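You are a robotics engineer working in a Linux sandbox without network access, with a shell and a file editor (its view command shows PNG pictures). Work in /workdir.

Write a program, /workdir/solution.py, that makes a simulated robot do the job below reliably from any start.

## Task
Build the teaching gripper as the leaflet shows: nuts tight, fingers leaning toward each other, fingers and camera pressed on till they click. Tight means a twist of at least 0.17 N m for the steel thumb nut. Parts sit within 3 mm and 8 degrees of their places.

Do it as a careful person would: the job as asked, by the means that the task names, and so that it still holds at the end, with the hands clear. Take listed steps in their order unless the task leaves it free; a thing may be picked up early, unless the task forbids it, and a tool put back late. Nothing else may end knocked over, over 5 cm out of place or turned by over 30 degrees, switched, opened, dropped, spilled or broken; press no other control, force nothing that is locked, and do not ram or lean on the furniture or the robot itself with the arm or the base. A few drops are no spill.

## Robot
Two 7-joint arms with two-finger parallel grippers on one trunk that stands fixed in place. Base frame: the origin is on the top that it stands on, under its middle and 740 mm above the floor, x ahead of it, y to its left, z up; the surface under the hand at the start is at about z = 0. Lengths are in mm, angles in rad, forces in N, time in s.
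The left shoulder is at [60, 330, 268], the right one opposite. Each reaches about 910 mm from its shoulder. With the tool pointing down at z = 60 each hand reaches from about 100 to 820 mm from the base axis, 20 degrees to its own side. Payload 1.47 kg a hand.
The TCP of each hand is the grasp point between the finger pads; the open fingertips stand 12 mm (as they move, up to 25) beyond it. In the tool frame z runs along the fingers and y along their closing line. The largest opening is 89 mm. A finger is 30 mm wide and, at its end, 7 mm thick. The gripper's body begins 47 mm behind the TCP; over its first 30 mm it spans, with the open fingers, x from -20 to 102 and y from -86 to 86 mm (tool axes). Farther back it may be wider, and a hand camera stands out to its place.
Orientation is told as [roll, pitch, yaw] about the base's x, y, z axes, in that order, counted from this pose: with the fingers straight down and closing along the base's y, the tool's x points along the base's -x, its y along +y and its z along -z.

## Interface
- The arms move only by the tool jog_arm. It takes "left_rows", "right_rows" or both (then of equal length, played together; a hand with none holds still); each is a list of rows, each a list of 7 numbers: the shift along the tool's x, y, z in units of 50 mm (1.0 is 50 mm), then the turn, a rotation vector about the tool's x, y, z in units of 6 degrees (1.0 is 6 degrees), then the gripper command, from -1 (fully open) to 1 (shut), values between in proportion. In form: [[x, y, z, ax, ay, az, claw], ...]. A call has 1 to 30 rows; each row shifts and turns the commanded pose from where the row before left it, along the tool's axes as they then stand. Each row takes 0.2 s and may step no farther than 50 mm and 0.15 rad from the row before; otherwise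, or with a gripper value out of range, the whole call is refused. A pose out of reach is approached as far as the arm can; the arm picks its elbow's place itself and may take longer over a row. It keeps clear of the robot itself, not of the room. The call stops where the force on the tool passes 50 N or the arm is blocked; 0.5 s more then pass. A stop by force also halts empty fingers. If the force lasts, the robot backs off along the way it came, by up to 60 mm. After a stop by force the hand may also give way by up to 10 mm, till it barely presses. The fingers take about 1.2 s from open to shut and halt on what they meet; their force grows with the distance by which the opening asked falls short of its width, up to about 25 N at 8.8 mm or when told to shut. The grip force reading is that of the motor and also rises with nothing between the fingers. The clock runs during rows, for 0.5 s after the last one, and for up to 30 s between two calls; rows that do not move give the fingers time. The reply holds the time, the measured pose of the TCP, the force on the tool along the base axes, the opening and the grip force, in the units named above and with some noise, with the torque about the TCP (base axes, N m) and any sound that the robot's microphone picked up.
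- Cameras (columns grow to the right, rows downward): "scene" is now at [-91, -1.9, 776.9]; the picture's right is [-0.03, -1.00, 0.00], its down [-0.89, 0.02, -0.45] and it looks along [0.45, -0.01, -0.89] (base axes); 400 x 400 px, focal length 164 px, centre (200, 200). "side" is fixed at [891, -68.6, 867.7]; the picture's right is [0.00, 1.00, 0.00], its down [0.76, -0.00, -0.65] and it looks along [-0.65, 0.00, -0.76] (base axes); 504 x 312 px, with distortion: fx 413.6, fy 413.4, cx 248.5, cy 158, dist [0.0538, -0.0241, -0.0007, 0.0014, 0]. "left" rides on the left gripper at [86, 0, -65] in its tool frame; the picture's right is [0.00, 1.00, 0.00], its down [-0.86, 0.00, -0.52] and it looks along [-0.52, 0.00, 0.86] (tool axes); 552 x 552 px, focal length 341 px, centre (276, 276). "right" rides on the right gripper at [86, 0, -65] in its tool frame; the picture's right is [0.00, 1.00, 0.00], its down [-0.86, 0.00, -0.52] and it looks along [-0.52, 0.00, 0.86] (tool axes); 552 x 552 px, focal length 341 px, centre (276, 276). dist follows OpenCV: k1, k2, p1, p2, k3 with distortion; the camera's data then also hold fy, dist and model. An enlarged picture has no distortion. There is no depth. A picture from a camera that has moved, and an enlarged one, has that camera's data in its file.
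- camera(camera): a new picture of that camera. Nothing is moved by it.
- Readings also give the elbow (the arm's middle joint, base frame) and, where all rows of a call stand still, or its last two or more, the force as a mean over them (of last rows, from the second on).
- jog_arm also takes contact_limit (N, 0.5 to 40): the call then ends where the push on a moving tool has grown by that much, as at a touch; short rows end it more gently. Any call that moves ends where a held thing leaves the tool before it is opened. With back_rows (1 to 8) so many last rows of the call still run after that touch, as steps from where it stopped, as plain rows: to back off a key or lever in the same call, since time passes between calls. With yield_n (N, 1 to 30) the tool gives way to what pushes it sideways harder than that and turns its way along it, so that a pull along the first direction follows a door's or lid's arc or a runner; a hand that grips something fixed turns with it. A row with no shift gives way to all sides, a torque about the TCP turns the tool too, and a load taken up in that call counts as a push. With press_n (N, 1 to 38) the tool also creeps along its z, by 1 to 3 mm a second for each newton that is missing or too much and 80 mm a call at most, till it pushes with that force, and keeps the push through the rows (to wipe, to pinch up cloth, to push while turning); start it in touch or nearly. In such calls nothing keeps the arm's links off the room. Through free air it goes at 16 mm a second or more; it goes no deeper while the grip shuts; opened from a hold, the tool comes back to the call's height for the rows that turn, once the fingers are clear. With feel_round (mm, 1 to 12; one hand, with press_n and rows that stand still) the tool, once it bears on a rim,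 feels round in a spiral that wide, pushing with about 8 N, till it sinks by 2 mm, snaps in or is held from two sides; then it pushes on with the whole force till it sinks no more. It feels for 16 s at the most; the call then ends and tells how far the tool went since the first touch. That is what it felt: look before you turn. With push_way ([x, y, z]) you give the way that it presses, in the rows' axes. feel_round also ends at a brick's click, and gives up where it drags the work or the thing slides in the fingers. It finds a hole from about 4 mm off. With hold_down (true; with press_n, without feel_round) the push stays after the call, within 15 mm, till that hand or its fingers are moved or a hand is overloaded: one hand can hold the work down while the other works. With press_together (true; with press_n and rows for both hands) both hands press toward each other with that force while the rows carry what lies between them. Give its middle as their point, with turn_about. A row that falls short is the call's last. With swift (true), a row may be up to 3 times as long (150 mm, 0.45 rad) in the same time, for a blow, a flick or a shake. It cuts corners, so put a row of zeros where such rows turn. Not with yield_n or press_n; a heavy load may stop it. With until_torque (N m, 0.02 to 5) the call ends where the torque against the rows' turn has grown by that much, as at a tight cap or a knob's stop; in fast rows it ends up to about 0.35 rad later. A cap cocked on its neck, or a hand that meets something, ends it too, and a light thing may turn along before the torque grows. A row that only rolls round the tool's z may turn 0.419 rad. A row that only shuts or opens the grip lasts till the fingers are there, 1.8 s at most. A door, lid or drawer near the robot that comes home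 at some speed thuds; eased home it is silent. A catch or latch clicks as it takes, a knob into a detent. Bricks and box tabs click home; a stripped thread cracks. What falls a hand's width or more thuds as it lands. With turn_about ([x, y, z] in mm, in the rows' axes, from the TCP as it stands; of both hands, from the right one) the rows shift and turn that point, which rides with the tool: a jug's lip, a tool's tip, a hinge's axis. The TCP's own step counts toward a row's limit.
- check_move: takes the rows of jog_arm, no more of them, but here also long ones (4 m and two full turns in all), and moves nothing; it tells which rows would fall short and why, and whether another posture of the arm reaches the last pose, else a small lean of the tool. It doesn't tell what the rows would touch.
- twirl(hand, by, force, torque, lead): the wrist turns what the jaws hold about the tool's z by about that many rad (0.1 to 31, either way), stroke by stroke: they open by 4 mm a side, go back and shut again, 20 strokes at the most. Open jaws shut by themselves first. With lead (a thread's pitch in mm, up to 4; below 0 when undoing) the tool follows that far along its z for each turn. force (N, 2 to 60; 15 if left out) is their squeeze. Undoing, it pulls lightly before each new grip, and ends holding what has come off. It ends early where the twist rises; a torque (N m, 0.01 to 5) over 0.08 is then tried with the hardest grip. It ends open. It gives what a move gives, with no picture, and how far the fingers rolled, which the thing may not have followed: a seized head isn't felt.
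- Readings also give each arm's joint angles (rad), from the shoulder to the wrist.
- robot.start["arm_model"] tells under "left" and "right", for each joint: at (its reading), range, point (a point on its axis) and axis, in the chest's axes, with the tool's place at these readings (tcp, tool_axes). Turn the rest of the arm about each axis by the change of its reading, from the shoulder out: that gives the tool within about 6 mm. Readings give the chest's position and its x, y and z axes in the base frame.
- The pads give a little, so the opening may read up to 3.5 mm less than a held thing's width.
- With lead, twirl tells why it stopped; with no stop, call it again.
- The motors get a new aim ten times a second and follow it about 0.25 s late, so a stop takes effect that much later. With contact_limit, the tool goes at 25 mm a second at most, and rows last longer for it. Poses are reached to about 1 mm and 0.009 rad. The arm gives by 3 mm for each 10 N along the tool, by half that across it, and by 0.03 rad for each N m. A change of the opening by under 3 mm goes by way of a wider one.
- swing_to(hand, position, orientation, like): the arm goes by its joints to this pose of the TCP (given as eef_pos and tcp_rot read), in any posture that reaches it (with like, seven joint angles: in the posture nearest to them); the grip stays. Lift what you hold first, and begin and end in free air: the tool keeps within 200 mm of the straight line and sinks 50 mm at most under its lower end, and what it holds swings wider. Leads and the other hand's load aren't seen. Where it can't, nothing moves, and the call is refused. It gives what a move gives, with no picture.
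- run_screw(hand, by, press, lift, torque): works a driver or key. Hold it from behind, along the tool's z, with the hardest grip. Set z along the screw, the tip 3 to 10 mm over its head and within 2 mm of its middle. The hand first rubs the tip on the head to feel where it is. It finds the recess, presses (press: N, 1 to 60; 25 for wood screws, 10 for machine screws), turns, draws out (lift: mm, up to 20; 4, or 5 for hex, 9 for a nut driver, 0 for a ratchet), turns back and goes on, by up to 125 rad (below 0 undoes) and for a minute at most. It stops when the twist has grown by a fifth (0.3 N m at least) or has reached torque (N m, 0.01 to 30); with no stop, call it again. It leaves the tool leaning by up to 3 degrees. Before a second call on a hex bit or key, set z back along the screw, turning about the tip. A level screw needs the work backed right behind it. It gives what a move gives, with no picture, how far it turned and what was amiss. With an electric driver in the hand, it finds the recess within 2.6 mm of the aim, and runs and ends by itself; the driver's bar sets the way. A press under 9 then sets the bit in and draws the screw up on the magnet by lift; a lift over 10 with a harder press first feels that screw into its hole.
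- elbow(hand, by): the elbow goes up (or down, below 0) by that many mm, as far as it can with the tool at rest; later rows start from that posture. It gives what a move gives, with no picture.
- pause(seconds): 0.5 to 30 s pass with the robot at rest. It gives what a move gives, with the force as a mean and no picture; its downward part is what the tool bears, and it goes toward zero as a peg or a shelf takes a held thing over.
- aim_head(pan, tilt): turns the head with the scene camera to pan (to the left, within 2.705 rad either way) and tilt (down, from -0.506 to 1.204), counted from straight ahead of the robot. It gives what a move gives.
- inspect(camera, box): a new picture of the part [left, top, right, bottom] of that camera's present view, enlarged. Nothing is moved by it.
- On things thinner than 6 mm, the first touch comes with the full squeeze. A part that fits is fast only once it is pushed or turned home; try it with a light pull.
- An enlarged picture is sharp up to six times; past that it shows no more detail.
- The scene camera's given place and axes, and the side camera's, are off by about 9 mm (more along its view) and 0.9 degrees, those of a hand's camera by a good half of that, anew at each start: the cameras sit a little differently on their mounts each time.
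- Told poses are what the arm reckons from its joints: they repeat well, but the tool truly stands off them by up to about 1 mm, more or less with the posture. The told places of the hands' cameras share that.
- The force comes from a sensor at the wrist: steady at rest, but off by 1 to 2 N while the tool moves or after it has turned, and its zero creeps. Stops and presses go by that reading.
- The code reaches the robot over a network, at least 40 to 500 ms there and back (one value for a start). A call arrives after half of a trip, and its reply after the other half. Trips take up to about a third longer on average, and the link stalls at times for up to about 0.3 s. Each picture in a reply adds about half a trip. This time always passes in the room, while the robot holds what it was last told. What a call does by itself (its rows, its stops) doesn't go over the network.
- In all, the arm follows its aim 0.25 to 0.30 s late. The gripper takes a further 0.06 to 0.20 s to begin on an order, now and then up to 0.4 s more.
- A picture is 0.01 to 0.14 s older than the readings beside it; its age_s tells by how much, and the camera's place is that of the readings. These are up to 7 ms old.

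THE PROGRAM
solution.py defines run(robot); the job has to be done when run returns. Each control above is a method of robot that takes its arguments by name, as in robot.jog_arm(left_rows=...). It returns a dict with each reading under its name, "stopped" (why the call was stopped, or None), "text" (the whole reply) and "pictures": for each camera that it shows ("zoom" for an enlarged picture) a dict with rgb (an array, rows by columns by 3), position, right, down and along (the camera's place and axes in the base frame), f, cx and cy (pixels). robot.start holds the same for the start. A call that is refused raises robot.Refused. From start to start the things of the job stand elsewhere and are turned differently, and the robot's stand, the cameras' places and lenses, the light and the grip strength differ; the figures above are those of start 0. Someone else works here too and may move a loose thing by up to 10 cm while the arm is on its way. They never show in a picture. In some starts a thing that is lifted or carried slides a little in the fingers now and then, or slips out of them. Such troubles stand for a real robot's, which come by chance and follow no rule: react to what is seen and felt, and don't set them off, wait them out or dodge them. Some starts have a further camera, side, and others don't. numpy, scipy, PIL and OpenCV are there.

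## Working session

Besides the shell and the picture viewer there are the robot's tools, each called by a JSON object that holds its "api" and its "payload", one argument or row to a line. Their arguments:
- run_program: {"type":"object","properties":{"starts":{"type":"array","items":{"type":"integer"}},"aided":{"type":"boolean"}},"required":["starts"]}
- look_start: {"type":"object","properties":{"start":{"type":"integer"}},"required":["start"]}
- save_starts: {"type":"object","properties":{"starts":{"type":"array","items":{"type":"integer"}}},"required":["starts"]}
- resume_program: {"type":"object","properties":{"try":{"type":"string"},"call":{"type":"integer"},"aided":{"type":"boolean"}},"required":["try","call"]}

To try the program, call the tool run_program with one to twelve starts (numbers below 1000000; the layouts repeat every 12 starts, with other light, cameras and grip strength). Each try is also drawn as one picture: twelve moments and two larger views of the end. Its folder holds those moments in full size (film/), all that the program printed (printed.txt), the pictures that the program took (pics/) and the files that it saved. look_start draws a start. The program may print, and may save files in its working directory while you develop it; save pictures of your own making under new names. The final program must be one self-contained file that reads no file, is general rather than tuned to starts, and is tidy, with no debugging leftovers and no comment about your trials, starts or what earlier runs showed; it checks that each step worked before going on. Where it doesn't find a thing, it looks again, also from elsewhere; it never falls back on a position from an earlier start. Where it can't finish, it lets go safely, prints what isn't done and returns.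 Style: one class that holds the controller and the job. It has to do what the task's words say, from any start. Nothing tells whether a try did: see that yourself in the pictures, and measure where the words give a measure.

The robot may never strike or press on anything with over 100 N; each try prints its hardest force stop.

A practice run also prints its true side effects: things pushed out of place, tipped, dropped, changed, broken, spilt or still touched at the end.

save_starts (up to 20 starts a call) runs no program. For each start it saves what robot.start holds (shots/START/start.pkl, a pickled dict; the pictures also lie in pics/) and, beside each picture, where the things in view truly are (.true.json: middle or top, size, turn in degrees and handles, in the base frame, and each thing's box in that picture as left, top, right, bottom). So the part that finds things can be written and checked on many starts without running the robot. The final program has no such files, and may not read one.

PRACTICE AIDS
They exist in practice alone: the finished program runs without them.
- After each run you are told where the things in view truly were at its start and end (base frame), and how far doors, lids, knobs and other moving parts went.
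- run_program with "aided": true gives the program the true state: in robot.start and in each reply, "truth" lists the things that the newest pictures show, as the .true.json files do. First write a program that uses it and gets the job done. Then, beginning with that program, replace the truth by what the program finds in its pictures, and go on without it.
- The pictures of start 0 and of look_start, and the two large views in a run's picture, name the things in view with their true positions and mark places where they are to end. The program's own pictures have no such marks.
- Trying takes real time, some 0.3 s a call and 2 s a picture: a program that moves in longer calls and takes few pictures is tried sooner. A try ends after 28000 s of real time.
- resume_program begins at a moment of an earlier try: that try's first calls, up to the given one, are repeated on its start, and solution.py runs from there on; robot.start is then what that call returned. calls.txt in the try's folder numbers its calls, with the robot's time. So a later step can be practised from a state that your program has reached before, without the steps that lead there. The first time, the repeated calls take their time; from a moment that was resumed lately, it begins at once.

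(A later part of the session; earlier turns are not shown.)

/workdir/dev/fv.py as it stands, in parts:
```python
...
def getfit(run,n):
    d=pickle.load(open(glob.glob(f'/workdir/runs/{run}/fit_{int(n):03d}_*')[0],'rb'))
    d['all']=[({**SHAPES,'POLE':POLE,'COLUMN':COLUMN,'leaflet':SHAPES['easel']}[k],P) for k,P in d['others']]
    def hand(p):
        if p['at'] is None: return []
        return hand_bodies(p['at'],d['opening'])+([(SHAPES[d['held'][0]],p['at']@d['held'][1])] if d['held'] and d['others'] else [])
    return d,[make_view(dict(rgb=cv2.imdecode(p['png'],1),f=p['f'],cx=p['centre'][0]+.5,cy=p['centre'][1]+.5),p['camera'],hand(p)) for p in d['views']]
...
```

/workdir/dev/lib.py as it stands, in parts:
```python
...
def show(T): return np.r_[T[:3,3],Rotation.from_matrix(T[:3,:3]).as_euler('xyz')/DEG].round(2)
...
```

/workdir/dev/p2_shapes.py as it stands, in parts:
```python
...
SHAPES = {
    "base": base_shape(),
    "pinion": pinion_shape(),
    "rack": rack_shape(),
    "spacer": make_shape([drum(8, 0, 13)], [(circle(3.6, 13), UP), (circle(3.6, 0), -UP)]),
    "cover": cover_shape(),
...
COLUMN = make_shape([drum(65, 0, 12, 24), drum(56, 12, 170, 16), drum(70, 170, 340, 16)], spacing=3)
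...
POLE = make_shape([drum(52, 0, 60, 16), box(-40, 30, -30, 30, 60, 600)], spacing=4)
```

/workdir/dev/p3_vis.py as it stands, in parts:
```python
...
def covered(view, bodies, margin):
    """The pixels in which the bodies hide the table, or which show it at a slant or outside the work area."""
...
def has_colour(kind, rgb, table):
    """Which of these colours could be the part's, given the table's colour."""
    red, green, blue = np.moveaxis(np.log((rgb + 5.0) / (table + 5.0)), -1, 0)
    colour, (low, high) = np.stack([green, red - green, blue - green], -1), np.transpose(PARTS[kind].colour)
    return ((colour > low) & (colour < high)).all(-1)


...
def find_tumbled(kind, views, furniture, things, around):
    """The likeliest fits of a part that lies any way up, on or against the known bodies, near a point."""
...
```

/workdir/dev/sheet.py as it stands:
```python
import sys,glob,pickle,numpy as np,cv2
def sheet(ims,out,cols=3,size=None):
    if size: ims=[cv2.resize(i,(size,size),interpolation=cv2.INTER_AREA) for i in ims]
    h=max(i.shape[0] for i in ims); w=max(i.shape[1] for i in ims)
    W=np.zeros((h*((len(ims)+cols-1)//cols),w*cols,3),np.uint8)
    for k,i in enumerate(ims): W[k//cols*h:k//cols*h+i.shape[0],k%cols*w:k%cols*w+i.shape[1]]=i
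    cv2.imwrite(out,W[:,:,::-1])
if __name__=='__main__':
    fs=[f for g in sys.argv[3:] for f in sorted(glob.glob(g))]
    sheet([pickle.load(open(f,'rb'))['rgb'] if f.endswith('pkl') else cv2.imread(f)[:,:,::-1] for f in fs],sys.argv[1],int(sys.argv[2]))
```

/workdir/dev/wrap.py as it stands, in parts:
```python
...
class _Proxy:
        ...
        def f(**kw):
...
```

```bash
cd /workdir/dev; sed -n 400,770p p6_job.py; cat wrap.py mk.py x_drop.py t_tum.py
```

```text
        while len(views) < 3 and self.face(Thing("spacer", pose(*point)), 290, unlike=views):
            self.review(self.look())
            if self.missing(kind) < missing:
                return True
            views.append(self.look(at=point, size=260 + 2 * radius_of(SHAPES[kind])))
        if len(views) < 2 or kind not in self.fallen:
            return False
        fits = find_tumbled(kind, views, self.furniture, self.bodies()[len(self.furniture):], point)
        return any(self.examine(Thing(kind, fit.pose)) for fit in fits[:2])

    def examine(self, thing):
        """Measures from three sides how a fallen thing lies; gives it anew, or None if it is not there."""
        shape, views = SHAPES[thing.kind], []
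        self.note(thing)
        while len(views) < 3 and self.face(thing, 170 + radius_of(shape), unlike=views):
            views.append(self.look(at=middle_of(thing), size=2 * radius_of(shape) + 40))
        self.loose = self.others(thing)
        fit = any_way_up(*thing, views, self.bodies()) if views else None
        if fit is None or fit.score < PARTS[thing.kind].score - 0.06 or fit.seen < 0.4:
            return None
        self.note(Thing(thing.kind, fit.pose))
        return self.loose[-1]

    def search(self, kind, near=None):
        """Looks for a missing part where it was last, from the head, and then at one place after another."""
        missing = self.missing(kind)
        if any(self.look_about(kind, point) for point in (near, self.fallen.get(kind)) if point is not None):
            return True
        self.survey()
        x, y = self.bases[self.hand][:2, 3]
        for hand, side in SIDES.items():
            for point in ((x + 40, y + 50 * side, 70), (190, 350 * side, 0), (210, 140 * side, 0),
                          (430, 270 * side, 0), (330, 490 * side, 0)):
                if self.missing(kind) < missing:
                    return True
                self.use(hand)
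                self.look_about(kind, point)
        return self.missing(kind) < missing

    # ------------------------------------------------------------ taking parts

    def free_spot(self, thing, hand):
        """The nearest place on the table with room all round for this thing and the hand."""
        points = thinned(skin_of(self.bodies(but=thing))[:, :2], 8)
        spots = np.array(list(itertools.product(range(150, 481, 15), range(-480, 481, 15))), float)
        reach = np.linalg.norm(spots - self.arms[hand].points[0, :2], axis=1)
        spots = spots[(reach > 290) & (reach < 560)]
        room = np.array([np.linalg.norm(points - spot, axis=1).min() for spot in spots])
        shortage = np.maximum(radius_of(SHAPES[thing.kind]) + 55 - room, 0)
        return spots[(np.linalg.norm(spots - middle_of(thing)[:2], axis=1) + 12 * shortage).argmin()]

    def plan(self, thing, step, hands):
        """How to take a thing to its seat, or first to a free spot; and whether it goes to its seat.

        At the free spot it is stood up, or tipped part of the way up, or only laid down so that it can be.
        """
        bodies, arms = self.bodies(but=thing), {hand: self.arms[hand] for hand in hands}
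        plan = direct = plan_move(arms, *thing, [self.seat(step)], bodies, 14)
        limit, up = plan.cost if plan else 24, (thing.pose @ symmetries(thing.kind))[:, 2, 2].max()
        detours = [(4.5, [laid_at(thing.kind, pose())]),
                   (8, [T for T in ways_to_lie(thing.kind) if T[2, 2] > up + 0.3]),
                   (8 - 3.5 * up, [T for T in ways_to_lie(thing.kind) if abs(T[2, 2] - up) <= 0.3])]
        for (extra, stances), (hand, arm) in itertools.product(detours, arms.items()):
            if stances and limit > extra + 2:
                spot = self.free_spot(thing, hand)
                goals = [T for stance in stances for T in handy_poses(arm, thing.kind, spot, stance, bodies)]
                detour = plan_move({hand: arm}, *thing, goals, bodies, limit - extra)
                if detour:
                    plan, limit = detour, detour.cost + extra
        return plan, plan is direct

    def fetch(self, step, attempt):
        """Picks up a part for this step; gives the plan by which it is held, or None if it must be tried again."""
        things = sorted((thing for thing in self.loose if thing.kind == step.kind), key=self.urgency, reverse=True)
        thing = things[attempt % len(things)]
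        plan, _ = self.plan(thing, step, SIDES)
        self.use(plan.hand if plan else "left" if middle_of(thing)[1] > 0 else "right")
        if not self.face(thing, 200 + radius_of(SHAPES[thing.kind]), plan.pick if plan else None):
            self.arms[self.hand].barred.extend([plan.pick] if plan else [])
            return None
        wide, was = self.look(), middle_of(thing)
        self.review(wide, thing)
        found = self.nearest(step.kind, was, 40)
        thing = self.examine(found or thing) if step.kind in self.fallen else found
        if thing is None:
            if self.missing(step.kind) > 0:
                self.search(step.kind, was)
            return None
        plan, direct = self.plan(thing, step, [self.hand])
        if plan is None or not self.pick(thing, plan, wide):
            return None
        if direct:
            return plan
        self.set_down(plan.place @ inverse(plan.pick) @ thing.pose)
        return None

    def urgency(self, thing):
        """What lies on the assembly is taken first, and then what has most room round it."""
        return lowest(*body_of(thing)) + distance([body_of(thing)], skin_of(self.bodies(but=thing)))

    def pick(self, thing, plan, wide):
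        shape, bodies, grasp = SHAPES[thing.kind], self.bodies(but=thing), plan.grasp
        in_hand = inverse(plan.pick) @ thing.pose
        back = pose(z=max(55, apply(in_hand, shape.corners)[:, 2].max() + 45))
        if abs(self.opening() - grasp.opening) > 1:
            self.set_opening(grasp.opening)
        if not self.travel(plan.pick @ back, plan.pick):
            return False
        close = self.look(at=middle_of(thing), size=2 * radius_of(shape) + 50)
        check = fit_pose(shape, thing.pose, [close], RESTING, 2, bodies)
        if check.seen > 0.4 and check.score < PARTS[thing.kind].close_score - 0.06:
            return False
        stance = fit_pose(shape, thing.pose, [close, wide], RESTING, 1, bodies).pose
        if not PARTS[thing.kind].symmetry:
            stance = stance @ pose(yaw=yaw_of(inverse(stance) @ thing.pose))
        goal = stance @ inverse(in_hand)
        if self.jog(goal @ pose(z=back[2, 3] - 15)):
            self.jog(goal, step=5, contact_limit=8)
        if not self.is_at(goal, 3):
            self.arms[self.hand].barred.append(goal)
            self.jog(goal @ back)
            return False
        self.set_opening(0)
        x, _, z = (inverse(self.told()) @ stance - in_hand)[:3, 3]
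        self.held, self.width = Thing(thing.kind, pose(x, 0, z) @ in_hand), grasp.width
        if self.lost_load() or self.opening() > grasp.width + 3:
            self.let_go()
            return False
        self.loose = self.others(thing)
        if thing.kind == "cover" and abs(stance[2, 3] - 16) < 3 and tilt_of(stance) < 0.03:
            self.furniture.append((SHAPES["stand"], stance))
        shift, lift = way_out((shape, stance), goal, grasp.width, skin_of(bodies, stance[:3, 3], 130))
        free = pose(*(shift + 2 * UP)) @ goal
        if not shift.any() or self.jog(raised(goal, 2), free, step=5):
            self.jog(free, pose(*lift) @ free, step=12)
        return self.still_holds()

    def lost_load(self):
        return self.held is not None and self.opening() < self.width - 4

    def still_holds(self):
        """Tells whether the part is still between the jaws, and looks for it at once if it is not."""
        self.play(np.zeros((2, 6)))
        if not self.lost_load():
            return True
        kind, (x, y, _) = self.held.kind, self.told()[:3, 3]
        self.let_go()
        self.fallen[kind] = x, y, 25
        self.search(kind)
        return False

    def let_go(self):
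        self.held = None
        self.set_opening(max(self.opening(), self.width + 8))
        self.jog(self.aim @ pose(z=75), step=15)

    def set_down(self, stance):
        """Puts the held part on the table in about this pose."""
        goal = stance @ inverse(self.held.pose)
        arrived = self.travel(raised(goal, 40), goal)
        if not self.still_holds():
            return
        self.measure_held()
        goal = stance @ inverse(self.held.pose)
        if arrived and self.fits_at(goal):
            self.jog(raised(goal, 15))
        height = lowest(SHAPES[self.held.kind], self.aim @ self.held.pose)
        self.jog(raised(self.aim, -height - 4), step=2, contact_limit=3)
        self.loose.append(Thing(self.held.kind, self.told() @ self.held.pose))
        self.fallen.setdefault(self.held.kind)
        self.let_go()

    def fits_at(self, goal):
        return hand_clearance(goal, self.width, skin_of(self.bodies())) > -1 and self.reaches(goal)

    # ------------------------------------------------------------ fitting parts

    def measure_held(self):
        """Measures how the part sits in the jaws, in a frame that has their faces and the vertical as its plane."""
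        (kind, expected), T = self.held, self.told()
        shape, level = SHAPES[kind], pose(pitch=np.arctan2(-T[2, 0], T[2, 2]))
        view = self.look(at=apply(T @ expected, shape.middle), size=2 * radius_of(shape) + 24)
        view = view._replace(camera=level @ self.mounts[self.hand], hand=hand_bodies(level, self.opening()))
        fit = held_fit(kind, level @ expected, apply(level, pinch_point(shape, expected, self.width)), view)
        self.held = Thing(kind, inverse(level) @ fit.pose)

    def sight(self, step, view=None, height=0.0):
        """The fit of a step's part in its seat. Of a part that moves with the racks, it tells how far they slid."""
        shape, others = SHAPES[step.kind], self.bodies(but=step.name)
        view = view or self.look(at=apply(self.seat(step), shape.middle), size=2 * radius_of(shape) + 60)
        slides = range(-18, 19, 3) if step.motion[1] else (-2.6, 0, 2.6) if step.motion.any() else (0,)
        fit = max((fit_pose(shape, raised(self.seat(step, slide), height), [view], [1, 1.5, 0.5, 0.004, 0.004, 0.05],
                            1.5, others) for slide in slides), key=evidence)
        if fit.score < PARTS[step.kind].close_score or fit.count < 25:
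            return None
        if step.motion.any():
            off = difference(inverse(self.bases[self.hand]) @ fit.pose, step.seat)
            self.slide = off @ step.motion / (step.motion @ step.motion)
        return fit

    def measure_seat(self, step):
        """The pose of the step's seat as the working hand sees it from where it stands."""
        on_base = step.support == "base"
        view = self.look(at=self.seat(step)[:3, 3], size=max(110, 3 * radius_of(SHAPES[step.kind])) if on_base else 80)
        if step.motion.any() and self.built:
            self.sight(self.built.get(step.support) or list(self.built.values())[-1], view)
        support = self.assembly()[step.support]
        spread = [0.5, 0.5, 0.5, 0.002, 0.002, 0.002] if on_base else [0.8, 1, 0.4, 0.005, 0.005, 0.01]
        fit = fit_pose(*body_of(support), [view], spread, 1.5, self.bodies(but=step.support))
        return fit.pose @ inverse(support.pose) @ self.seat(step) if fit.score > 0.3 else self.seat(step)

    def place(self, step, plan):
        """Brings the held part over its seat, lines it up by sight, fits it and sees that it stays there."""
        turn = min(symmetries(step.kind), key=lambda S: np.linalg.norm(
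            difference(self.seat(step) @ S @ inverse(self.held.pose), plan.place)[3:]))
        above = raised(plan.place, step.entry + 22)
        for _ in range(4 * self.travel(above, plan.place)):
            if not self.still_holds():
                return False
            seat = self.measure_seat(step)
            self.measure_held()
            goal = seat @ turn @ inverse(self.held.pose)
            if not self.fits_at(raised(goal, step.rest)):
                break
            self.settle(raised(goal, step.entry + 3))
            if self.insert(step, goal):
                self.release(step, goal)
                return self.confirm(step, step.rest)
            self.jog(raised(self.aim, above[2, 3] - self.aim[2, 3]), step=5)
        if self.still_holds():
            spot = self.free_spot(Thing(step.kind, self.seat(step)), self.hand)
            self.set_down(laid_at(step.kind, self.seat(step) @ turn, spot))
        return False

    def insert(self, step, goal):
        """Lowers the held part into its seat, feeling round where it bears on a rim; tells whether it is home."""
        def home():
            return self.told()[2, 3] - goal[2, 3] < step.rest + 2.2

        self.heard, seat, long = "", goal @ self.held.pose, step.kind in LONG
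        self.jog(raised(self.aim, -step.entry - 7), step=1 if long else 2, contact_limit=3 if long else 5)
        for _ in range(2):
            if not home() and not self.lost_load():
                self.feel_round(gently=long)
        if step.kind in CLICKING:
            for force in (10, 18, 28):
                if "snap" not in self.heard and not self.lost_load():
                    self.jog(raised(self.aim, -force / 2), step=1, contact_limit=force)
            return "snap" in self.heard
        if self.lost_load() or not home():
            return False
        if long:
            self.measure_held()
        return not long or tilt_of(inverse(seat) @ self.told() @ self.held.pose) < 3 * DEG

    def feel_round(self, gently):
        """Moves the held part about under a downward push, so that it slips in beside a rim."""
        down = (-UP @ (self.aim @ DOWN)[:3, :3]).tolist()
        if gently:
            t = np.linspace(0, 1, 31)[1:, None]
            sways = np.sin(2 * np.pi * t * [3, 2, 0, 0, 0, 1.5]) * [1, 0.6, 0, 0, 0, 0.6 * DEG]
            path = [nudged(self.aim, sway) for sway in sways * np.minimum(2.6 * t + 0.6, 10 * (1 - t))]
            self.play(self.rows_through(path), press_n=3, push_way=down)
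        else:
            self.play(np.zeros((5, 6)), press_n=10, feel_round=3, push_way=down)
        self.aim = self.told()

    def release(self, step, goal):
        """Lets go of a seated part, after sliding it back to its place if it moves with the racks."""
        way = self.bases[self.hand][:3, :3] @ step.motion[:3]
        off = self.slide + (self.told() - goal)[:3, 3] @ way
        if way.any() and abs(off) > 0.9:
            self.jog(pose(*(0.3 * UP - off * way)) @ self.aim, step=2, contact_limit=12)
        self.let_go()

    def confirm(self, step, height):
        """Checks by sight, from several sides if need be, that a step's part stands this high above its seat."""
        thing, views = Thing(step.kind, raised(self.seat(step), height)), []
< truncated lines 279-290 >
... part, to this pose."""
        self.set_opening(opening)
        if self.travel(raised(T, 45), T):
            self.settle(raised(T, 25))
            self.jog(raised(self.aim, -25), step=4, contact_limit=6)
        return self.is_at(T, 3)

    def tighten(self, step):
        """Screws down the nut that stands on its stud; tells whether it is down and took the torque."""
        arm, width, height = self.arms[self.hand], GRIPS["nut"][0].width, step.rest
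        for torque in (0.25, 0.22, 0.2):
            middle = apply(self.seat(step), [0, 0, height + 5 + fingertip(width)])
            grip = min((pose(*middle, yaw * DEG) for yaw in range(0, 360, 30)), key=lambda T: twirling_cost(arm, T))
            stopped, rolled = not self.reach_round(grip, width + 11), 0.0
            for _ in range(4):
                if not stopped:
                    reply = self.call("twirl", hand=self.hand, by=31, torque=torque, lead=THREAD_LEAD)
                    stopped, rolled = reply["stopped"], rolled + reply.get("fingers rolled", 0.0)
            self.aim = self.told()
            self.let_go()
            if "torque asked for" in str(stopped):
                return self.confirm(step, 0)
            arm.barred.append(grip)
            height = max(height - THREAD_LEAD * rolled / (2 * np.pi), 0)
        return False

    def centre_fingers(self):
        """Checks that both fingers stand at their places, and moves them there by closing the jaws on a tip."""
        off = []
        for step in [step for step in STEPS if step.kind == "tip"] * 3:
            grips = [self.seat(step, 0) @ pose(z=10 + fingertip(17), yaw=yaw) for yaw in (0, np.pi)]
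            grip = min(grips, key=lambda T: best_posture(self.arms[self.hand], T)[1]
                       - hand_clearance(T, 40, skin_of(self.furniture)))
            seen = self.travel(raised(grip, 70), grip) and self.sight(step)
            off.append(abs(self.slide) if seen else np.inf)
            if len(off) > 1 and max(off[-2:]) < 1.3:
                break
            if seen and off[-1] >= 1.3 and len(off) < 5:
                if self.reach_round(grip, 27 + 2 * off[-1]):
                    self.set_opening(15)
                self.width = 17
                self.let_go()
        return max(off[-2:]) < 2.5

    def do_step(self, step):
        for arm in self.arms.values():
            arm.barred.clear()
        for attempt in range(14):
            if not any(thing.kind == step.kind for thing in self.loose) and not self.search(step.kind):
                if step.kind in self.fallen:
                    break
                self.fallen[step.kind] = None
                continue
            plan = self.fetch(step, attempt // 4)
            if plan and self.place(step, plan):
                return step.kind != "nut" or self.tighten(step)
        return False

    def build(self):
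        """Does the steps in their order, as far as they succeed; gives the names of what is not done."""
        steps = list(STEPS)
        if self.prepare():
            while steps and self.do_step(steps[0]):
                steps.pop(0)
        undone = [step.name for step in steps] or ([] if self.centre_fingers() else ["centring the fingers"])
        self.park()
        return undone


def run(robot):
    undone = Builder(robot).build()
    print("Not done: " + ", ".join(undone) if undone else "The gripper is built.")


# ================= dev wrapper =================
import warnings as _w; _w.filterwarnings("ignore", "Gimbal")
import pickle as _pk, time as _tm, traceback as _tb, base64 as _b64, zlib as _zl, re as _re, sys as _sys
np.set_printoptions(precision=2, suppress=True, linewidth=220)
_LOG = []
_N = {"call": 0, "fit": 0, "depth": 0}
def _log(*a):
    with open("log.txt", "a") as f:
        print("  " * _N["depth"] + " ".join(map(str, a)), file=f)
def _show(T):
    return "[" + " ".join("%.1f" % v for v in np.r_[T[:3, 3], Rotation.from_matrix(T[:3, :3]).as_euler("xyz") / DEG]) + "]"
def _fmt(v):
    if isinstance(v, np.ndarray) and v.shape == (4, 4): return _show(v)
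    if isinstance(v, np.ndarray): return str(v) if v.size < 10 else "arr"
    if isinstance(v, View): return "view"
    if isinstance(v, Shape): return _name(v)
    if isinstance(v, Plan): return "Plan(%.1f %s g%s w%.0f pick%s place%s)" % (v.cost, v.hand, _show(v.grasp.pose), v.grasp.width, _show(v.pick), _show(v.place))
    if isinstance(v, Step): return v.name
    if isinstance(v, Fit): return "Fit(%s sc %.2f seen %.2f n %d)" % (_show(v.pose), v.score, v.seen, v.count)
    if isinstance(v, (tuple, list)): return "(" + ", ".join(map(_fmt, v)) + ")" if len(v) < 8 else "list%d" % len(v)
    if isinstance(v, dict): return "{" + ",".join(map(str, v)) + "}"
    if isinstance(v, float): return "%.2f" % v
    return str(v)[:60]
def _name(shape):
    return next((k for k, s in {**SHAPES, "POLE": POLE, "COLUMN": COLUMN}.items() if s is shape), "other")
class _Proxy:
    def __init__(self, robot):
        self._r = robot; self.start = robot.start; self.Refused = robot.Refused; self.b = None
    def __getattr__(self, name):
        def f(**kw):
            _N["call"] += 1
            short = {k: (len(v) if k.endswith("rows") else np.round(v, 2).tolist() if isinstance(v, list) else v) for k, v in kw.items() if k not in ("position", "orientation", "hand")}
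            if name == "jog_arm" and "HOOK" in globals(): kw = HOOK(self.b, kw)
            try:
                r = getattr(self._r, name)(**kw)
            except self._r.Refused as e:
                _log("#%d" % _N["call"], name, short, "REFUSED", e); raise
            h = self.b.hand
            if name == "check_move":
                if h + " hand would fall short" in r: _log("#%d" % _N["call"], "SHORT of", short, r["text"][:260])
                return r
            line = ""
            if h + "_eef_pos" in r:
                line = "t%.0f %s %s F%s M%s op %.1f gf %.1f" % (r["time"], r[h + "_eef_pos"], (np.array(r[h + "_tcp_rot"]) / DEG).round(1), r.get(h + "_mean force", r[h + "_wrist_force"]), r[h + "_moment"], r[h + "_opening"], r[h + "_grasp_force"])
                extra = [l for l in r["text"].split("\n") if l and not _re.match(r"(time|left_|right_|chest |head pan|left joints allow|right joints allow|stopped)", l)]
                line += " " + " | ".join(extra) + ("  STOP:" + _re.sub(r"; the commanded pose.*|stopped in |\(\w+ hand\)", "", str(r["stopped"])).replace("the force on the tool changed by as much as was asked", "touch") if r["stopped"] else "")
            _log("#%d" % _N["call"], name, " ".join("%s=%s" % kv for kv in short.items()), line)
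            if r.get("truth"):
                with open("truth.txt", "a") as f: print(_N["call"], [(t["name"], t.get("centre"), t.get("yaw"), t.get("tilt")) for t in r["truth"]], file=f)
            if r.get("truth") and name in ("inspect",) and kw["camera"] != "scene":
                _log("     truth", [(t["name"].split()[-1], t.get("centre"), t.get("yaw"), t.get("tilt")) for t in r["truth"] if "centre" in t and np.linalg.norm(np.array(t["centre"][:2]) - self.b.told()[:2, 3]) < 45])
            return r
        return f
_QUIET = set("told opening joints assembly bodies own_bodies seat call play jog look looking_at room_along way_up is_at lost_load others missing swing nearest viewpoints set_opening use sight rows_through reaches route urgency fits_at free_spot raise_elbow note feel_round height force camera fixed_bodies".split())
def _trace(name, fn):
    def g(self, *a, **k):
        if name in ("do_step", "search") or name in globals().get("SAVE_AT", ()):
            with open("state_%04d.pkl" % _N["call"], "wb") as f: _pk.dump(_freeze({k: v for k, v in vars(self).items() if k not in ("robot", "state")}), f)
        _log(">" + name, *map(_fmt, a), *["%s=%s" % (x, _fmt(y)) for x, y in k.items()])
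        _N["depth"] += 1; t = _tm.process_time()
        try: r = fn(self, *a, **k)
        finally: _N["depth"] -= 1
        t = _tm.process_time() - t
        if not (name in ("travel", "park", "still_holds") and r) and (r is not None or t > 3): _log("<" + name, _fmt(r), "cpu %.0f" % t if t > 3 else "")
        if name == "travel" and r:
            q = best_posture(self.arms[self.hand], self.aim)[0]
            if q is None or np.abs(q - self.joints())[3:].max() > 0.5: _log("POSTURE", self.joints(), q)
        if name in ("survey", "prepare", "search"): _log("LOOSE", [(t.kind, *middle_of(t)[:2].round().astype(int).tolist()) for t in self.loose])
        return r
    return g
def _freeze(v):
    if isinstance(v, Shape): return ("@shape", next(k for k, s in {**SHAPES, "POLE": POLE, "COLUMN": COLUMN}.items() if s is v))
    if isinstance(v, tuple) and hasattr(v, "_fields"): return ("@nt", type(v).__name__, [_freeze(x) for x in v])
    if isinstance(v, (list, tuple)): return ("@" + type(v).__name__, [_freeze(x) for x in v])
    if isinstance(v, dict): return {k: np.zeros((len(x), 1)) if k == "rgb" else _freeze(x) for k, x in v.items()}
    return v
def _thaw(v):
    if isinstance(v, tuple):
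        if v[0] == "@shape": return {**SHAPES, "POLE": POLE, "COLUMN": COLUMN}[v[1]]
        if v[0] == "@nt": return globals()[v[1]](*map(_thaw, v[2]))
        return (list if v[0] == "@list" else tuple)(map(_thaw, v[1]))
    if isinstance(v, dict): return {k: _thaw(x) for k, x in v.items()}
    return v
for _k, _f in list(vars(Builder).items()):
    if callable(_f) and not _k.startswith("_") and _k not in _QUIET: setattr(Builder, _k, _trace(_k, _f))
_fit_pose = fit_pose
def fit_pose(shape, T, views, spread, reach, others=(), expected=None):
    fit = _fit_pose(shape, T, views, spread, reach, others, expected)
    fr = _sys._getframe(1)
    while fr.f_code.co_name.startswith("<"): fr = fr.f_back
    who = fr.f_code.co_name
    if "self" in fr.f_locals and who not in ("review", "find_leaflet", "sight"): _save(who, shape, T, views, others, fit)
    return fit
def _pack(v): return dict(png=cv2.imencode(".png", v.rgb)[1], camera=v.camera, f=v.f, centre=v.centre, at=v.hand[0][1] if v.hand else None)
def _wrapfit(name, unpack):
    fn = globals()[name]
    def g(*a):
        t = _tm.process_time(); fit = fn(*a)
        kind, T, views, others = unpack(*a)
        if name == "find_tumbled": _log("CANDS", _fmt(fit))
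        _save(name, SHAPES[kind], T, views, others, (fit[0] if fit else Fit(T, 0, 0, 0, 0)) if isinstance(fit, list) else fit)
        if _tm.process_time() - t > 5: _log("cpu", round(_tm.process_time() - t))
        return fit
    globals()[name] = g
_wrapfit("held_fit", lambda k, T, p, v: (k, T, [v], []))
_wrapfit("any_way_up", lambda *a: a)
_wrapfit("find_tumbled", lambda k, v, f, b, p: (k, pose(*p), v, f + b))
_sight = Builder.sight
def _sighted(self, step, view=None, height=0.0):
    view = view or self.look(at=apply(self.seat(step), SHAPES[step.kind].middle), size=2 * radius_of(SHAPES[step.kind]) + 60)
    T = raised(self.seat(step, 0), height); fit = _sight(self, step, view, height)
    _save("sight", SHAPES[step.kind], T, [view], self.bodies(but=step.name), fit or Fit(T, 0, 0, 0, 0))
    return fit
Builder.sight = _sighted
def _save(who, shape, T, views, others, fit):
        b = _N["b"]; _N["fit"] += 1
        d = difference(fit.pose, T)
        _log("FIT%d" % _N["fit"], who, _name(shape), _fmt(fit), "moved", d[:3], d[3:] / DEG)
        v = views[0]
        with open("fit_%03d_%s_%s.pkl" % (_N["fit"], who, _name(shape)), "wb") as f:
            _pk.dump(dict(kind=_name(shape), T=T, fit=fit.pose, views=list(map(_pack, views)),
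                          hand=b.told(), opening=b.opening(), mount=b.mounts[b.hand], held=tuple(b.held) if b.held else None,
                          others=[(_name(s), P) for s, P in others if _name(s) != "other"]), f)
def run(robot):
    p = _Proxy(robot)
    try:
        if RESUME:
            b = Builder.__new__(Builder)
            vars(b).update(_thaw(_pk.loads(_zl.decompress(_b64.b64decode(RESUME[1])))))
            b.robot, b.state = p, dict(robot.start); _N["call"] = RESUME[0]
        else:
            b = Builder(p)
        p.b = _N["b"] = b
        print("undone:", MAIN(b) if "MAIN" in globals() else b.build())
        print("built", len(b.built), "t", b.state["time"], "calls", _N["call"], "cpu %.0f" % _tm.process_time())
    except Exception:
        _log(_tb.format_exc()); print(_tb.format_exc()[-600:])
"""mk.py [final] | [extra.py] [state.pkl]"""
import sys,glob,base64,zlib,re
src=''.join(open(f).read() for f in sorted(glob.glob('/workdir/dev/p[0-9]_*.py')))
if 'final' not in sys.argv:
    res=None
    for a in sys.argv[1:]:
        if a.endswith('.pkl'): res=(int(re.search(r'state_(\d+)',a)[1]),base64.b64encode(zlib.compress(open(a,'rb').read())).decode())
    src+=open('/workdir/dev/wrap.py').read()+'\nRESUME = %r\n'%(res,)
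    for a in sys.argv[1:]:
        if a.endswith('.py'): src+=open(a).read()
compile(src,'solution.py','exec')
open('/workdir/solution.py','w').write(src)

_D = {"rng": None, "left": None, "done": set()}
def HOOK(b, kw):
    """dev only: opens the jaws once for each kind of part while it is carried"""
    key = b.hand + "_rows"; rows = kw[key]
    if _D["rng"] is None: _D["rng"] = np.random.default_rng(int(abs(b.mounts["left"][0, 3]) * 1e6) % 99991)
    if KINDS is None: globals()["KINDS"] = set(_D["rng"].choice(list(PARTS), 3, replace=False))
    if not b.held or b.held.kind in _D["done"] or b.held.kind not in KINDS or len(kw) > 1:
        if not b.held: _D["left"] = None
        return kw
    if _D["left"] is None: _D["left"] = _D["rng"].uniform(40, 420)
    for i, row in enumerate(rows):
        _D["left"] -= 50 * np.linalg.norm(row[:3])
        if _D["left"] < 0:
            _D["done"].add(b.held.kind); _log("INJECT", b.held.kind)
            wide = 1 - 2 * min(b.width + 5, WIDEST) / WIDEST
            b.robot._r.jog_arm(**{key: rows[:i + 1] + [r[:6] + [wide] for r in (rows[i + 1:i + 4] or [[0.] * 6])][:29 - i]}); _N["call"] += 1
            b.robot._r.jog_arm(**{key: [[0.] * 6 + [wide]] * 2}); _N["call"] += 1
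            _D["stop"] = True
            return {key: [[0.] * 6 + [1.]] * 2}
    return kw
_call = Builder.call
def _call2(self, control, **a):
    r = _call(self, control, **a)
    if _D.pop("stop", None): r = dict(r, stopped="the held thing left the tool")
    return r
Builder.call = _call2
KINDS = None
from fv import *
import time,warnings; warnings.filterwarnings("ignore","Gimbal")
ims=[]
for a in sys.argv[1:]:
    if '_' in a: run=a; continue
    d,vs=getfit(run,a); isf=lambda b: any(b[0] is s for s in (POLE,COLUMN,SHAPES['easel'],SHAPES['stand']))
    t=time.time(); fits=find_tumbled(d['kind'],vs,[b for b in d['all'] if isf(b)],[b for b in d['all'] if not isf(b)],d['T'][:3,3])
    print(run,a,d['kind'],'%.1fs'%(time.time()-t),[(show(f.pose).round(),round(f.score,2),round(f.seen,2)) for f in fits])
    ims+=[draw(v,[(SHAPES[d['kind']],f.pose) for f in fits[:1]],d['all']) for v in vs]
sheet(ims,'/workdir/pics/a.png',6,300)
```

```bash
cd /workdir/dev; sed -n 676,692p p6_job.py; cat fv.py lib.py t_plan.py
```

```text
        """Checks by sight, from several sides if need be, that a step's part stands this high above its seat."""
        thing, views = Thing(step.kind, raised(self.seat(step), height)), []
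        self.built.pop(step.name, None)
        while len(views) < 3 and (not views or self.face(thing, 200, unlike=views)):
            views.append(self.look(at=middle_of(thing), size=2 * radius_of(SHAPES[step.kind]) + 60))
            if self.sight(step, views[-1], height):
                self.built[step.name] = step
                return True
        self.fallen[step.kind] = middle_of(thing)
        self.search(step.kind)
        return False

    def reach_round(self, T, opening):
        """Lowers the open jaws round a built part, to this pose."""
        self.set_opening(opening)
        if self.travel(raised(T, 45), T):
            self.settle(raised(T, 25))
"""fv.py run n1 n2 ... : overlay of logged fits (RAW=1: no overlay, G=gamma)"""
from lib import *
def getfit(run,n):
    d=pickle.load(open(glob.glob(f'/workdir/runs/{run}/fit_{int(n):03d}_*')[0],'rb'))
    d['all']=[({**SHAPES,'POLE':POLE,'COLUMN':COLUMN,'leaflet':SHAPES['easel']}[k],P) for k,P in d['others']]
    def hand(p):
        if p['at'] is None: return []
        return hand_bodies(p['at'],d['opening'])+([(SHAPES[d['held'][0]],p['at']@d['held'][1])] if d['held'] and d['others'] else [])
    return d,[make_view(dict(rgb=cv2.imdecode(p['png'],1),f=p['f'],cx=p['centre'][0]+.5,cy=p['centre'][1]+.5),p['camera'],hand(p)) for p in d['views']]
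def gam(v): return v._replace(rgb=np.uint8(255*(v.rgb/255)**float(os.environ.get('G',1))))
if __name__=='__main__':
    ims=[]; run=None
    for a in sys.argv[1:]:
        if '_' in a: run=a; continue
        d,vs=getfit(run,a)
        for v in vs[:int(os.environ.get('V',9))]:
            im=draw(gam(v),[] if 'RAW' in os.environ else [(SHAPES[d['kind']],d['fit'])],d['all'])
            cv2.putText(im,f'{run.split("start")[1]}:{a} {d["kind"]}',(5,25),0,.9,(255,255,0),2); ims.append(im)
    sheet(ims,'/workdir/pics/a.png',min(int(os.environ.get('C',4)),len(ims)),int(os.environ.get('S',340)))
import glob,pickle,sys,os
os.environ["OMP_NUM_THREADS"]="1"; os.environ["OPENBLAS_NUM_THREADS"]="1"
for _f in sorted(glob.glob('/workdir/dev/p[0-9]_*.py')): exec(compile(open(_f).read(),_f,'exec'))
sys.path.insert(0,'/workdir/dev')
from sheet import sheet
np.set_printoptions(precision=3,suppress=True,linewidth=200)
NOM=np.eye(4); NOM[:3,:3]=np.array([[0,1,0],[-.8557,0,-.5175],[-.5175,0,.8557]]).T; NOM[:3,:3]=Rotation.from_matrix(NOM[:3,:3]).as_matrix(); NOM[:3,3]=86,0,-65
def load(g): return [pickle.load(open(f,'rb')) for f in sorted(glob.glob('/workdir/runs/'+g))]
def toolT(d,key='tool'):
    T=np.eye(4); T[:3,3],T[:3,:3]=d[key]; return T
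def camT(d):
    T=np.eye(4); T[:3,3]=d['position']; T[:3,:3]=Rotation.from_matrix(np.c_[d['right'],d['down'],d['along']]).as_matrix(); return T
def draw(view,items,others=(),k=1):
    im=cv2.resize(view.rgb,None,fx=k,fy=k,interpolation=cv2.INTER_CUBIC)
    for sh,T in items:
        p,t,rim,_=visible_edges(sh,T,view,others)
        for (u,v),r in zip((project(view,apply(T,p))+.5)*k-.5,rim):
            cv2.circle(im,(int(round(u)),int(round(v))),1 if k>1 or view.f>700 else 0,(0,255,0) if r else (255,0,255),-1)
    return im
def tri(views,pix):
    A=np.zeros((3,3)); b=np.zeros(3)
    for v,p in zip(views,pix):
        d=unit(v.camera[:3,:3]@np.r_[(np.array(p)-v.centre)/v.f,1]); M=np.eye(3)-np.outer(d,d); A+=M; b+=M@v.camera[:3,3]
    X=np.linalg.solve(A,b); return X
def show(T): return np.r_[T[:3,3],Rotation.from_matrix(T[:3,:3]).as_euler('xyz')/DEG].round(2)
def thaw(v):
    if isinstance(v, tuple):
        if v[0] == "@shape": return {**SHAPES, "POLE": POLE, "COLUMN": COLUMN}[v[1]]
        if v[0] == "@nt": return globals()[v[1]](*map(thaw, v[2]))
        return (list if v[0] == "@list" else tuple)(map(thaw, v[1]))
    if isinstance(v, dict): return {k: thaw(x) for k, x in v.items()}
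    return v
def builder(run,call):
    b=Builder.__new__(Builder); vars(b).update(thaw(pickle.load(open('/workdir/runs/%s/state_%04d.pkl'%(run,call),'rb')))); return b
from lib import *
import time
C=pickle.load(open('cal.pkl','rb'))
NAMES={'brass pinion':'pinion','spacer':'spacer','toothed rack':'rack','gripper finger':'finger','slotted cover':'cover','rubber tip':'tip','steel thumb nut':'nut','wrist camera':'camera'}
def true_things(truth):
    out=[]
    for t in truth:
        if t['name'] in NAMES:
            k=NAMES[t['name']]; m=SHAPES[k].middle
            T=pose(*t['centre'][:2],t['foot_top_z'][0],(t['yaw']+90)*DEG)@pose(-m[0],-m[1])
            if not any(o.kind==k and np.linalg.norm(o.pose[:3,3]-T[:3,3])<5 for o in out): out.append(Thing(k,T))
    return out
class R: pass
def builder(s):
    r=R(); r.start=pickle.load(open(f'/workdir/shots/{s}/start.pkl','rb'))
    b=Builder(r)
    b.bases={h:C[s][h][1] for h in SIDES}
    b.furniture.append((SHAPES['leaflet'],C[s]['leaflet']))
    b.loose=true_things(C[s]['truth'])
    cams={0:(397,94,79),1:(343,214,81),2:(411,84,61),3:(454,89,98),5:(350,159,78),6:(338,191,116),7:(384,107,96),8:(346,8,63),9:(394,99,87),10:(278,155,111),11:(369,204,63)}
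    if s in cams: b.loose.append(Thing('camera',pose(*cams[s][:2],0,cams[s][2]*DEG)))
    return b
if __name__=='__main__':
  for s in map(int,sys.argv[1:]):
    b=builder(s); print('layout',s,len(b.loose))
    for step in STEPS:
        for k in range(3):
            t=time.time()
            things=[t for t in b.loose if t.kind==step.kind]
            if not things: print('none',step.name); break
            thing=max(things,key=lambda thing: distance([body_of(thing)], skin_of(b.bodies(but=thing))))
            plan,direct=b.plan(thing,step,SIDES)
            b.loose=[o for o in b.loose if o is not thing]
            if plan is None: print('  NO PLAN',step.name,middle_of(thing).round()); break
            if plan.cost>5.5 or not direct or time.time()-t>5: print('  %-9s'%step.name,middle_of(thing)[:2].round(),direct,plan.hand,'cost %.1f grasp %.1f'%(plan.cost,plan.grasp.cost),plan.grasp.width,plan.grasp.opening,show(plan.pick)[2:].round(),show(plan.place)[3:].round(),'%.1fs'%(time.time()-t))
            if direct: break
            b.loose.append(Thing(thing.kind,plan.place@inverse(plan.grasp.pose)))
        b.built[step.name]=step
```

```bash
cd /workdir/dev; (python t_plan.py 7 > a.txt 2>&1 &) ; python t_tum.py 014_start24 14 014_start28 14; sleep 30; cat a.txt
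```

```text
014_start24 14 rack 14.7s []
014_start28 14 rack 11.6s []
```

```bash
cd /workdir/dev; RAW=1 S=520 C=2 python fv.py 014_start24 14 014_start28 14; cat a.txt; grep -n "FIT14 " -B12 ../runs/014_start24/log.txt | cut -c1-220; grep -n "FIT14 " -B3 ../runs/014_start28/log.txt | cut -c1-220
```

```text
206-            #92 camera camera=left 
207-            >review view
208-              >note (nut, [217.3 0.4 0.0 -0.0 0.0 0.6])
209-            <review None cpu 7
210-            >face (spacer, [336.1 -50.7 0.0 0.0 0.0 0.0]) 290 unlike=(view)
211-              >travel [249.1 -47.4 196.3 0.0 -20.0 0.0]
212-                #94 jog_arm left_rows=30 t216 [249.3, -47.2, 196.6] [ -0.1 -20.   -0.2] F[-0.03, 1.1, -0.51] M[-0.1, -0.05, -0.03] op 23.9 gf 0.0 
213-                #95 jog_arm left_rows=1 t217 [249.4, -47.2, 196.7] [ -0.1 -20.   -0.1] F[0.04, 1.12, -0.53] M[-0.1, -0.04, -0.03] op 23.9 gf 0.0 
214-            <face True 
215-            #96 camera camera=left 
216-            >review view
217-              >note (tip, [209.1 3.8 -0.4 0.0 -0.0 13.5])
218:            FIT14 find_tumbled rack Fit([481.3 73.5 27.8 71.4 -11.8 96.3] sc 0.56 seen 0.65 n 668) moved [145.21 124.22  27.77] [62.43 52.34 89.1 ]
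217-            <face True 
218-            #96 camera camera=left 
219-            >review view
220:            FIT14 find_tumbled rack Fit([476.3 36.5 60.9 92.6 17.2 87.3] sc 0.46 seen 0.70 n 662) moved [136.67  58.82  60.85] [59.99 76.42 52.94]
```

View /workdir/pics/a.png

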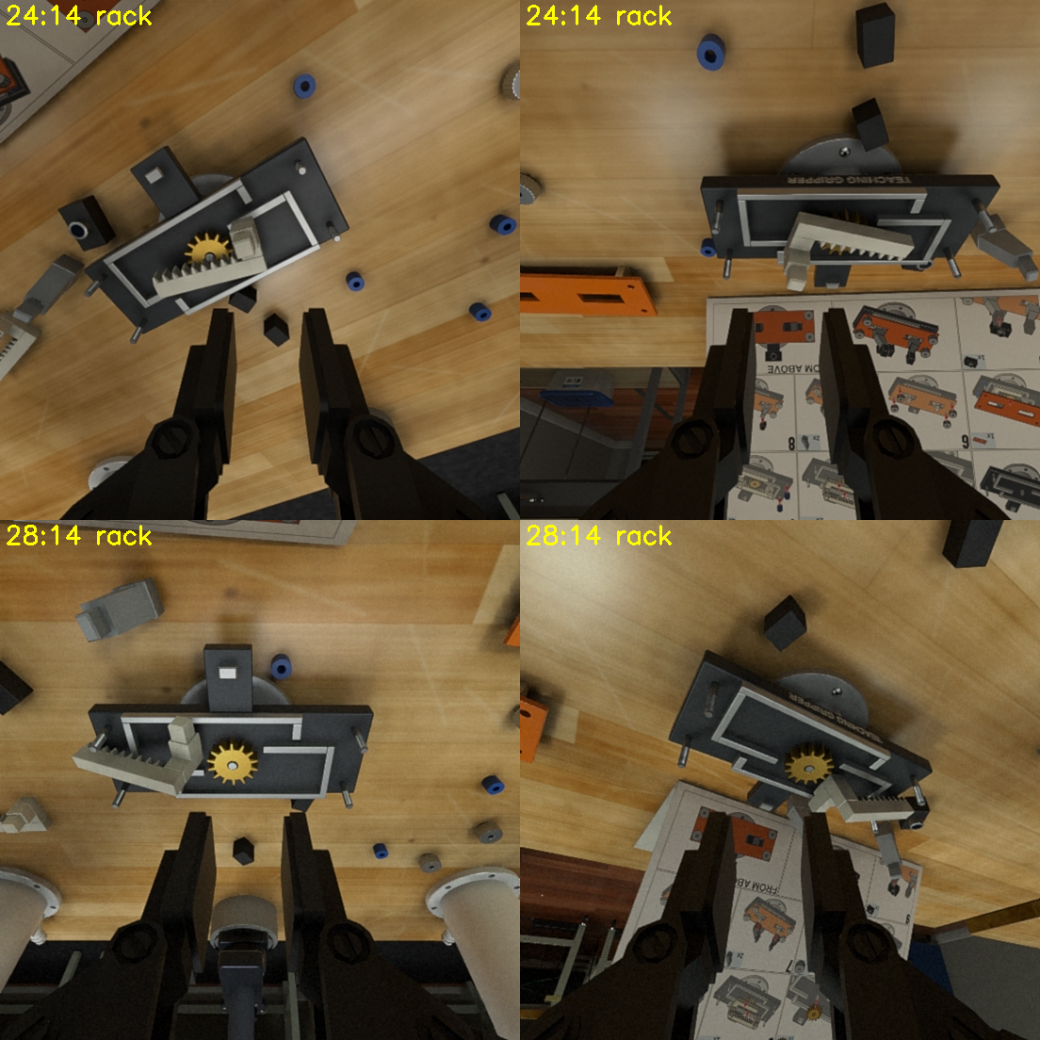

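```bash
cd /workdir/dev; cat > t.py <<'E'
from fv import *
import lib,time,warnings; warnings.filterwarnings("ignore","Gimbal")
ims=[]
for run in ('014_start24','014_start28'):
    d,vs=getfit(run,14); isf=lambda b: any(b[0] is s for s in (POLE,COLUMN,SHAPES['easel'],SHAPES['stand']))
    fur=[b for b in d['all'] if isf(b)]
    for v in vs:
        m=covered(v,fur+v.hand,2); im=v.rgb.copy(); im[m]//=3; 
        table=np.median(v.rgb[~covered(v,d['all']+v.hand,2)],axis=0)
        c=has_colour('rack',v.rgb,table); im[c&~m,2]=255; ims.append(im)
    lib.STEEP=0.3
    fits=find_tumbled(d['kind'],vs,fur,[b for b in d['all'] if not isf(b)],d['T'][:3,3])
    lib.STEEP=0.6
    print([(show(f.pose).round(),round(f.score,2),round(f.seen,2)) for f in fits])
sheet(ims,'/workdir/pics/a.png',4,330)
E
python t.py; cat a.txt
```

```text
[]
[]
layout 7 17
  spacer 2  [ 334. -241.] True right cost 3.3 grasp 1.0 16 26 [  28.    0.    0. -146.] [  0.   0. -90.] 6.1s
  spacer 3  [ 283. -149.] True left cost 3.5 grasp 1.0 16 26 [ 28.   0.   0. 111.] [-0. -0. 90.] 10.2s
  NO PLAN nut 4 [ 149. -348.    8.]
  camera    [384. 107.] True left cost 5.2 grasp 1.7 24 34 [  30.    0.    0. -174.] [-0. -0. 90.] 9.9s
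```

View /workdir/pics/a.png

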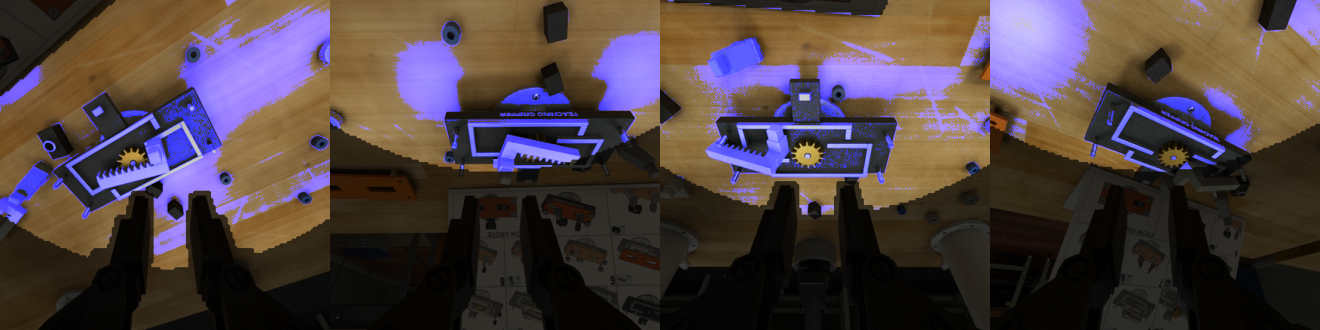

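```bash
cd /workdir/dev; for r in 008_start7 011_start19 012_start19 014_start19; do echo == $r; grep -n "Plan(.*pick\[1[2-9][0-9]\.[0-9] -3[3-7]" ../runs/$r/log.txt | cut -c1-230 | head -6;  grep -n "SHORT" ../runs/$r/log.txt | cut -c1-330 | tail -4; done
```

```text
== 008_start7
== 011_start19
715:    <plan (Plan(5.6 right g[-7.2 0.0 30.5 0.0 -30.0 0.0] w24 pick[156.9 -348.1 30.4 -0.0 -30.0 178.0] place[363.1 98.5 93.9 0.1 -29.9 -135.2]), True) cpu 5
719:    <plan (Plan(5.8 left g[-7.2 0.0 30.5 0.0 -30.0 0.0] w24 pick[156.7 -346.2 30.4 -0.0 -30.0 -167.0] place[363.1 98.5 93.9 0.1 -29.9 -135.2]), True) cpu 4
726:    <plan (Plan(5.8 right g[9.9 0.0 29.5 0.0 60.0 0.0] w24 pick[159.3 -345.6 29.5 0.0 60.0 13.0] place[351.8 84.1 92.3 0.0 60.0 -120.0]), True) cpu 4
731:    <plan (Plan(7.2 left g[9.9 0.0 29.5 0.0 60.0 0.0] w24 pick[158.4 -343.2 29.5 0.0 60.0 28.0] place[366.6 98.4 93.0 -0.1 59.9 29.8]), True) cpu 5
736:    <plan (Plan(7.5 right g[9.9 0.0 29.5 0.0 60.0 0.0] w24 pick[154.3 -356.5 29.5 -0.0 60.0 -62.0] place[351.8 84.1 92.3 0.0 60.0 -120.0]), True) cpu 4
741:    <plan (Plan(8.6 right g[-7.2 0.0 30.5 0.0 -30.0 0.0] w24 pick[153.1 -354.2 30.4 0.0 -30.0 118.0] place[363.1 98.5 93.9 0.1 -29.9 -135.2]), True) cpu 3
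== 012_start19
154:          #69 SHORT of {'right_rows': 19} right hand would fall short: row 17 (row 17: the arm would meet the other arm; short by 3.0 mm and 0.0 rad; no clear posture reaches the last pose from here; it does with the tool turned by [0.262, 0.035, -0.035] rad about the base axes)
155:          #70 SHORT of {'right_rows': 12} right hand would fall short: row 10, 11, 12 (row 10: the arm would meet the other arm; short by 5.0 mm and 0.017 rad; no clear posture reaches the last pose from here; it does with the tool turned by [0.262, 0.035, -0.035] rad about the base axes)
158:          #74 SHORT of {'right_rows': 3} right hand would fall short: row 2, 3 (row 2: the arm would meet the other arm; short by 65.0 mm and 0.0 rad; no clear posture reaches the last pose from here; it does with the tool turned by [0.262, 0.035, -0.035] rad about the base axes)
== 014_start19
1320:      <plan (Plan(5.9 right g[-4.3 0.0 31.3 0.0 -22.0 0.0] w24 pick[152.9 -349.5 31.0 -0.0 -22.0 158.8] place[305.6 95.6 93.7 0.0 -22.0 -135.0]), True) cpu 4
1335:      <plan (Plan(5.7 right g[-3.7 0.0 32.5 0.0 -30.0 0.0] w24 pick[153.7 -348.5 32.2 0.0 -30.0 165.6] place[307.0 95.4 95.6 0.0 -29.9 -150.0]), True) cpu 3
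1336:      >pick (nut, [150.0 -347.6 -0.3 -0.0 0.0 0.6]) Plan(5.7 right g[-3.7 0.0 32.5 0.0 -30.0 0.0] w24 pick[153.7 -348.5 32.2 0.0 -30.0 165.6] place[307.0 95.4 95.6 0.0 -29.9 -150.0]) view
1349:      <plan (Plan(6.1 left g[-3.7 0.0 32.5 0.0 -30.0 0.0] w24 pick[153.6 -346.6 32.2 0.0 -30.0 -164.4] place[307.0 91.7 95.6 -0.1 -30.0 150.0]), True) cpu 6
1364:      <plan (Plan(6.2 left g[-3.7 0.0 32.5 0.0 -30.0 0.0] w24 pick[151.9 -347.0 32.4 0.0 -30.0 -164.8] place[305.8 90.7 94.9 -0.0 -30.0 150.1]), True) 
1365:      >pick (nut, [148.3 -348.0 -0.1 -0.0 0.0 0.2]) Plan(6.2 left g[-3.7 0.0 32.5 0.0 -30.0 0.0] w24 pick[151.9 -347.0 32.4 0.0 -30.0 -164.8] place[305.8 90.7 94.9 -0.0 -30.0 150.1]) view
1650:          #728 SHORT of {'right_rows': 3} right hand would fall short: row 3 (row 3: the arm would meet the robot's body; short by 55.0 mm and 0.0 rad; no clear posture reaches the last pose from here)
1669:          #733 SHORT of {'right_rows': 15} right hand would fall short: row 15 (row 15: the arm would meet the robot's body; short by 46.0 mm and 0.0 rad; no clear posture reaches the last pose from here)
1670:          #734 SHORT of {'right_rows': 29} right hand would fall short: row 29 (row 29: the arm would meet the robot's body; short by 45.0 mm and 0.0 rad; no clear posture reaches the last pose from here)
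1673:          #738 SHORT of {'right_rows': 3} right hand would fall short: row 3 (row 3: the arm would meet the robot's body; short by 46.0 mm and 0.0 rad; no clear posture reaches the last pose from here)grep: ../runs/008_start7/log.txt: No such file or directory
grep: ../runs/008_start7/log.txt: No such file or directory
```

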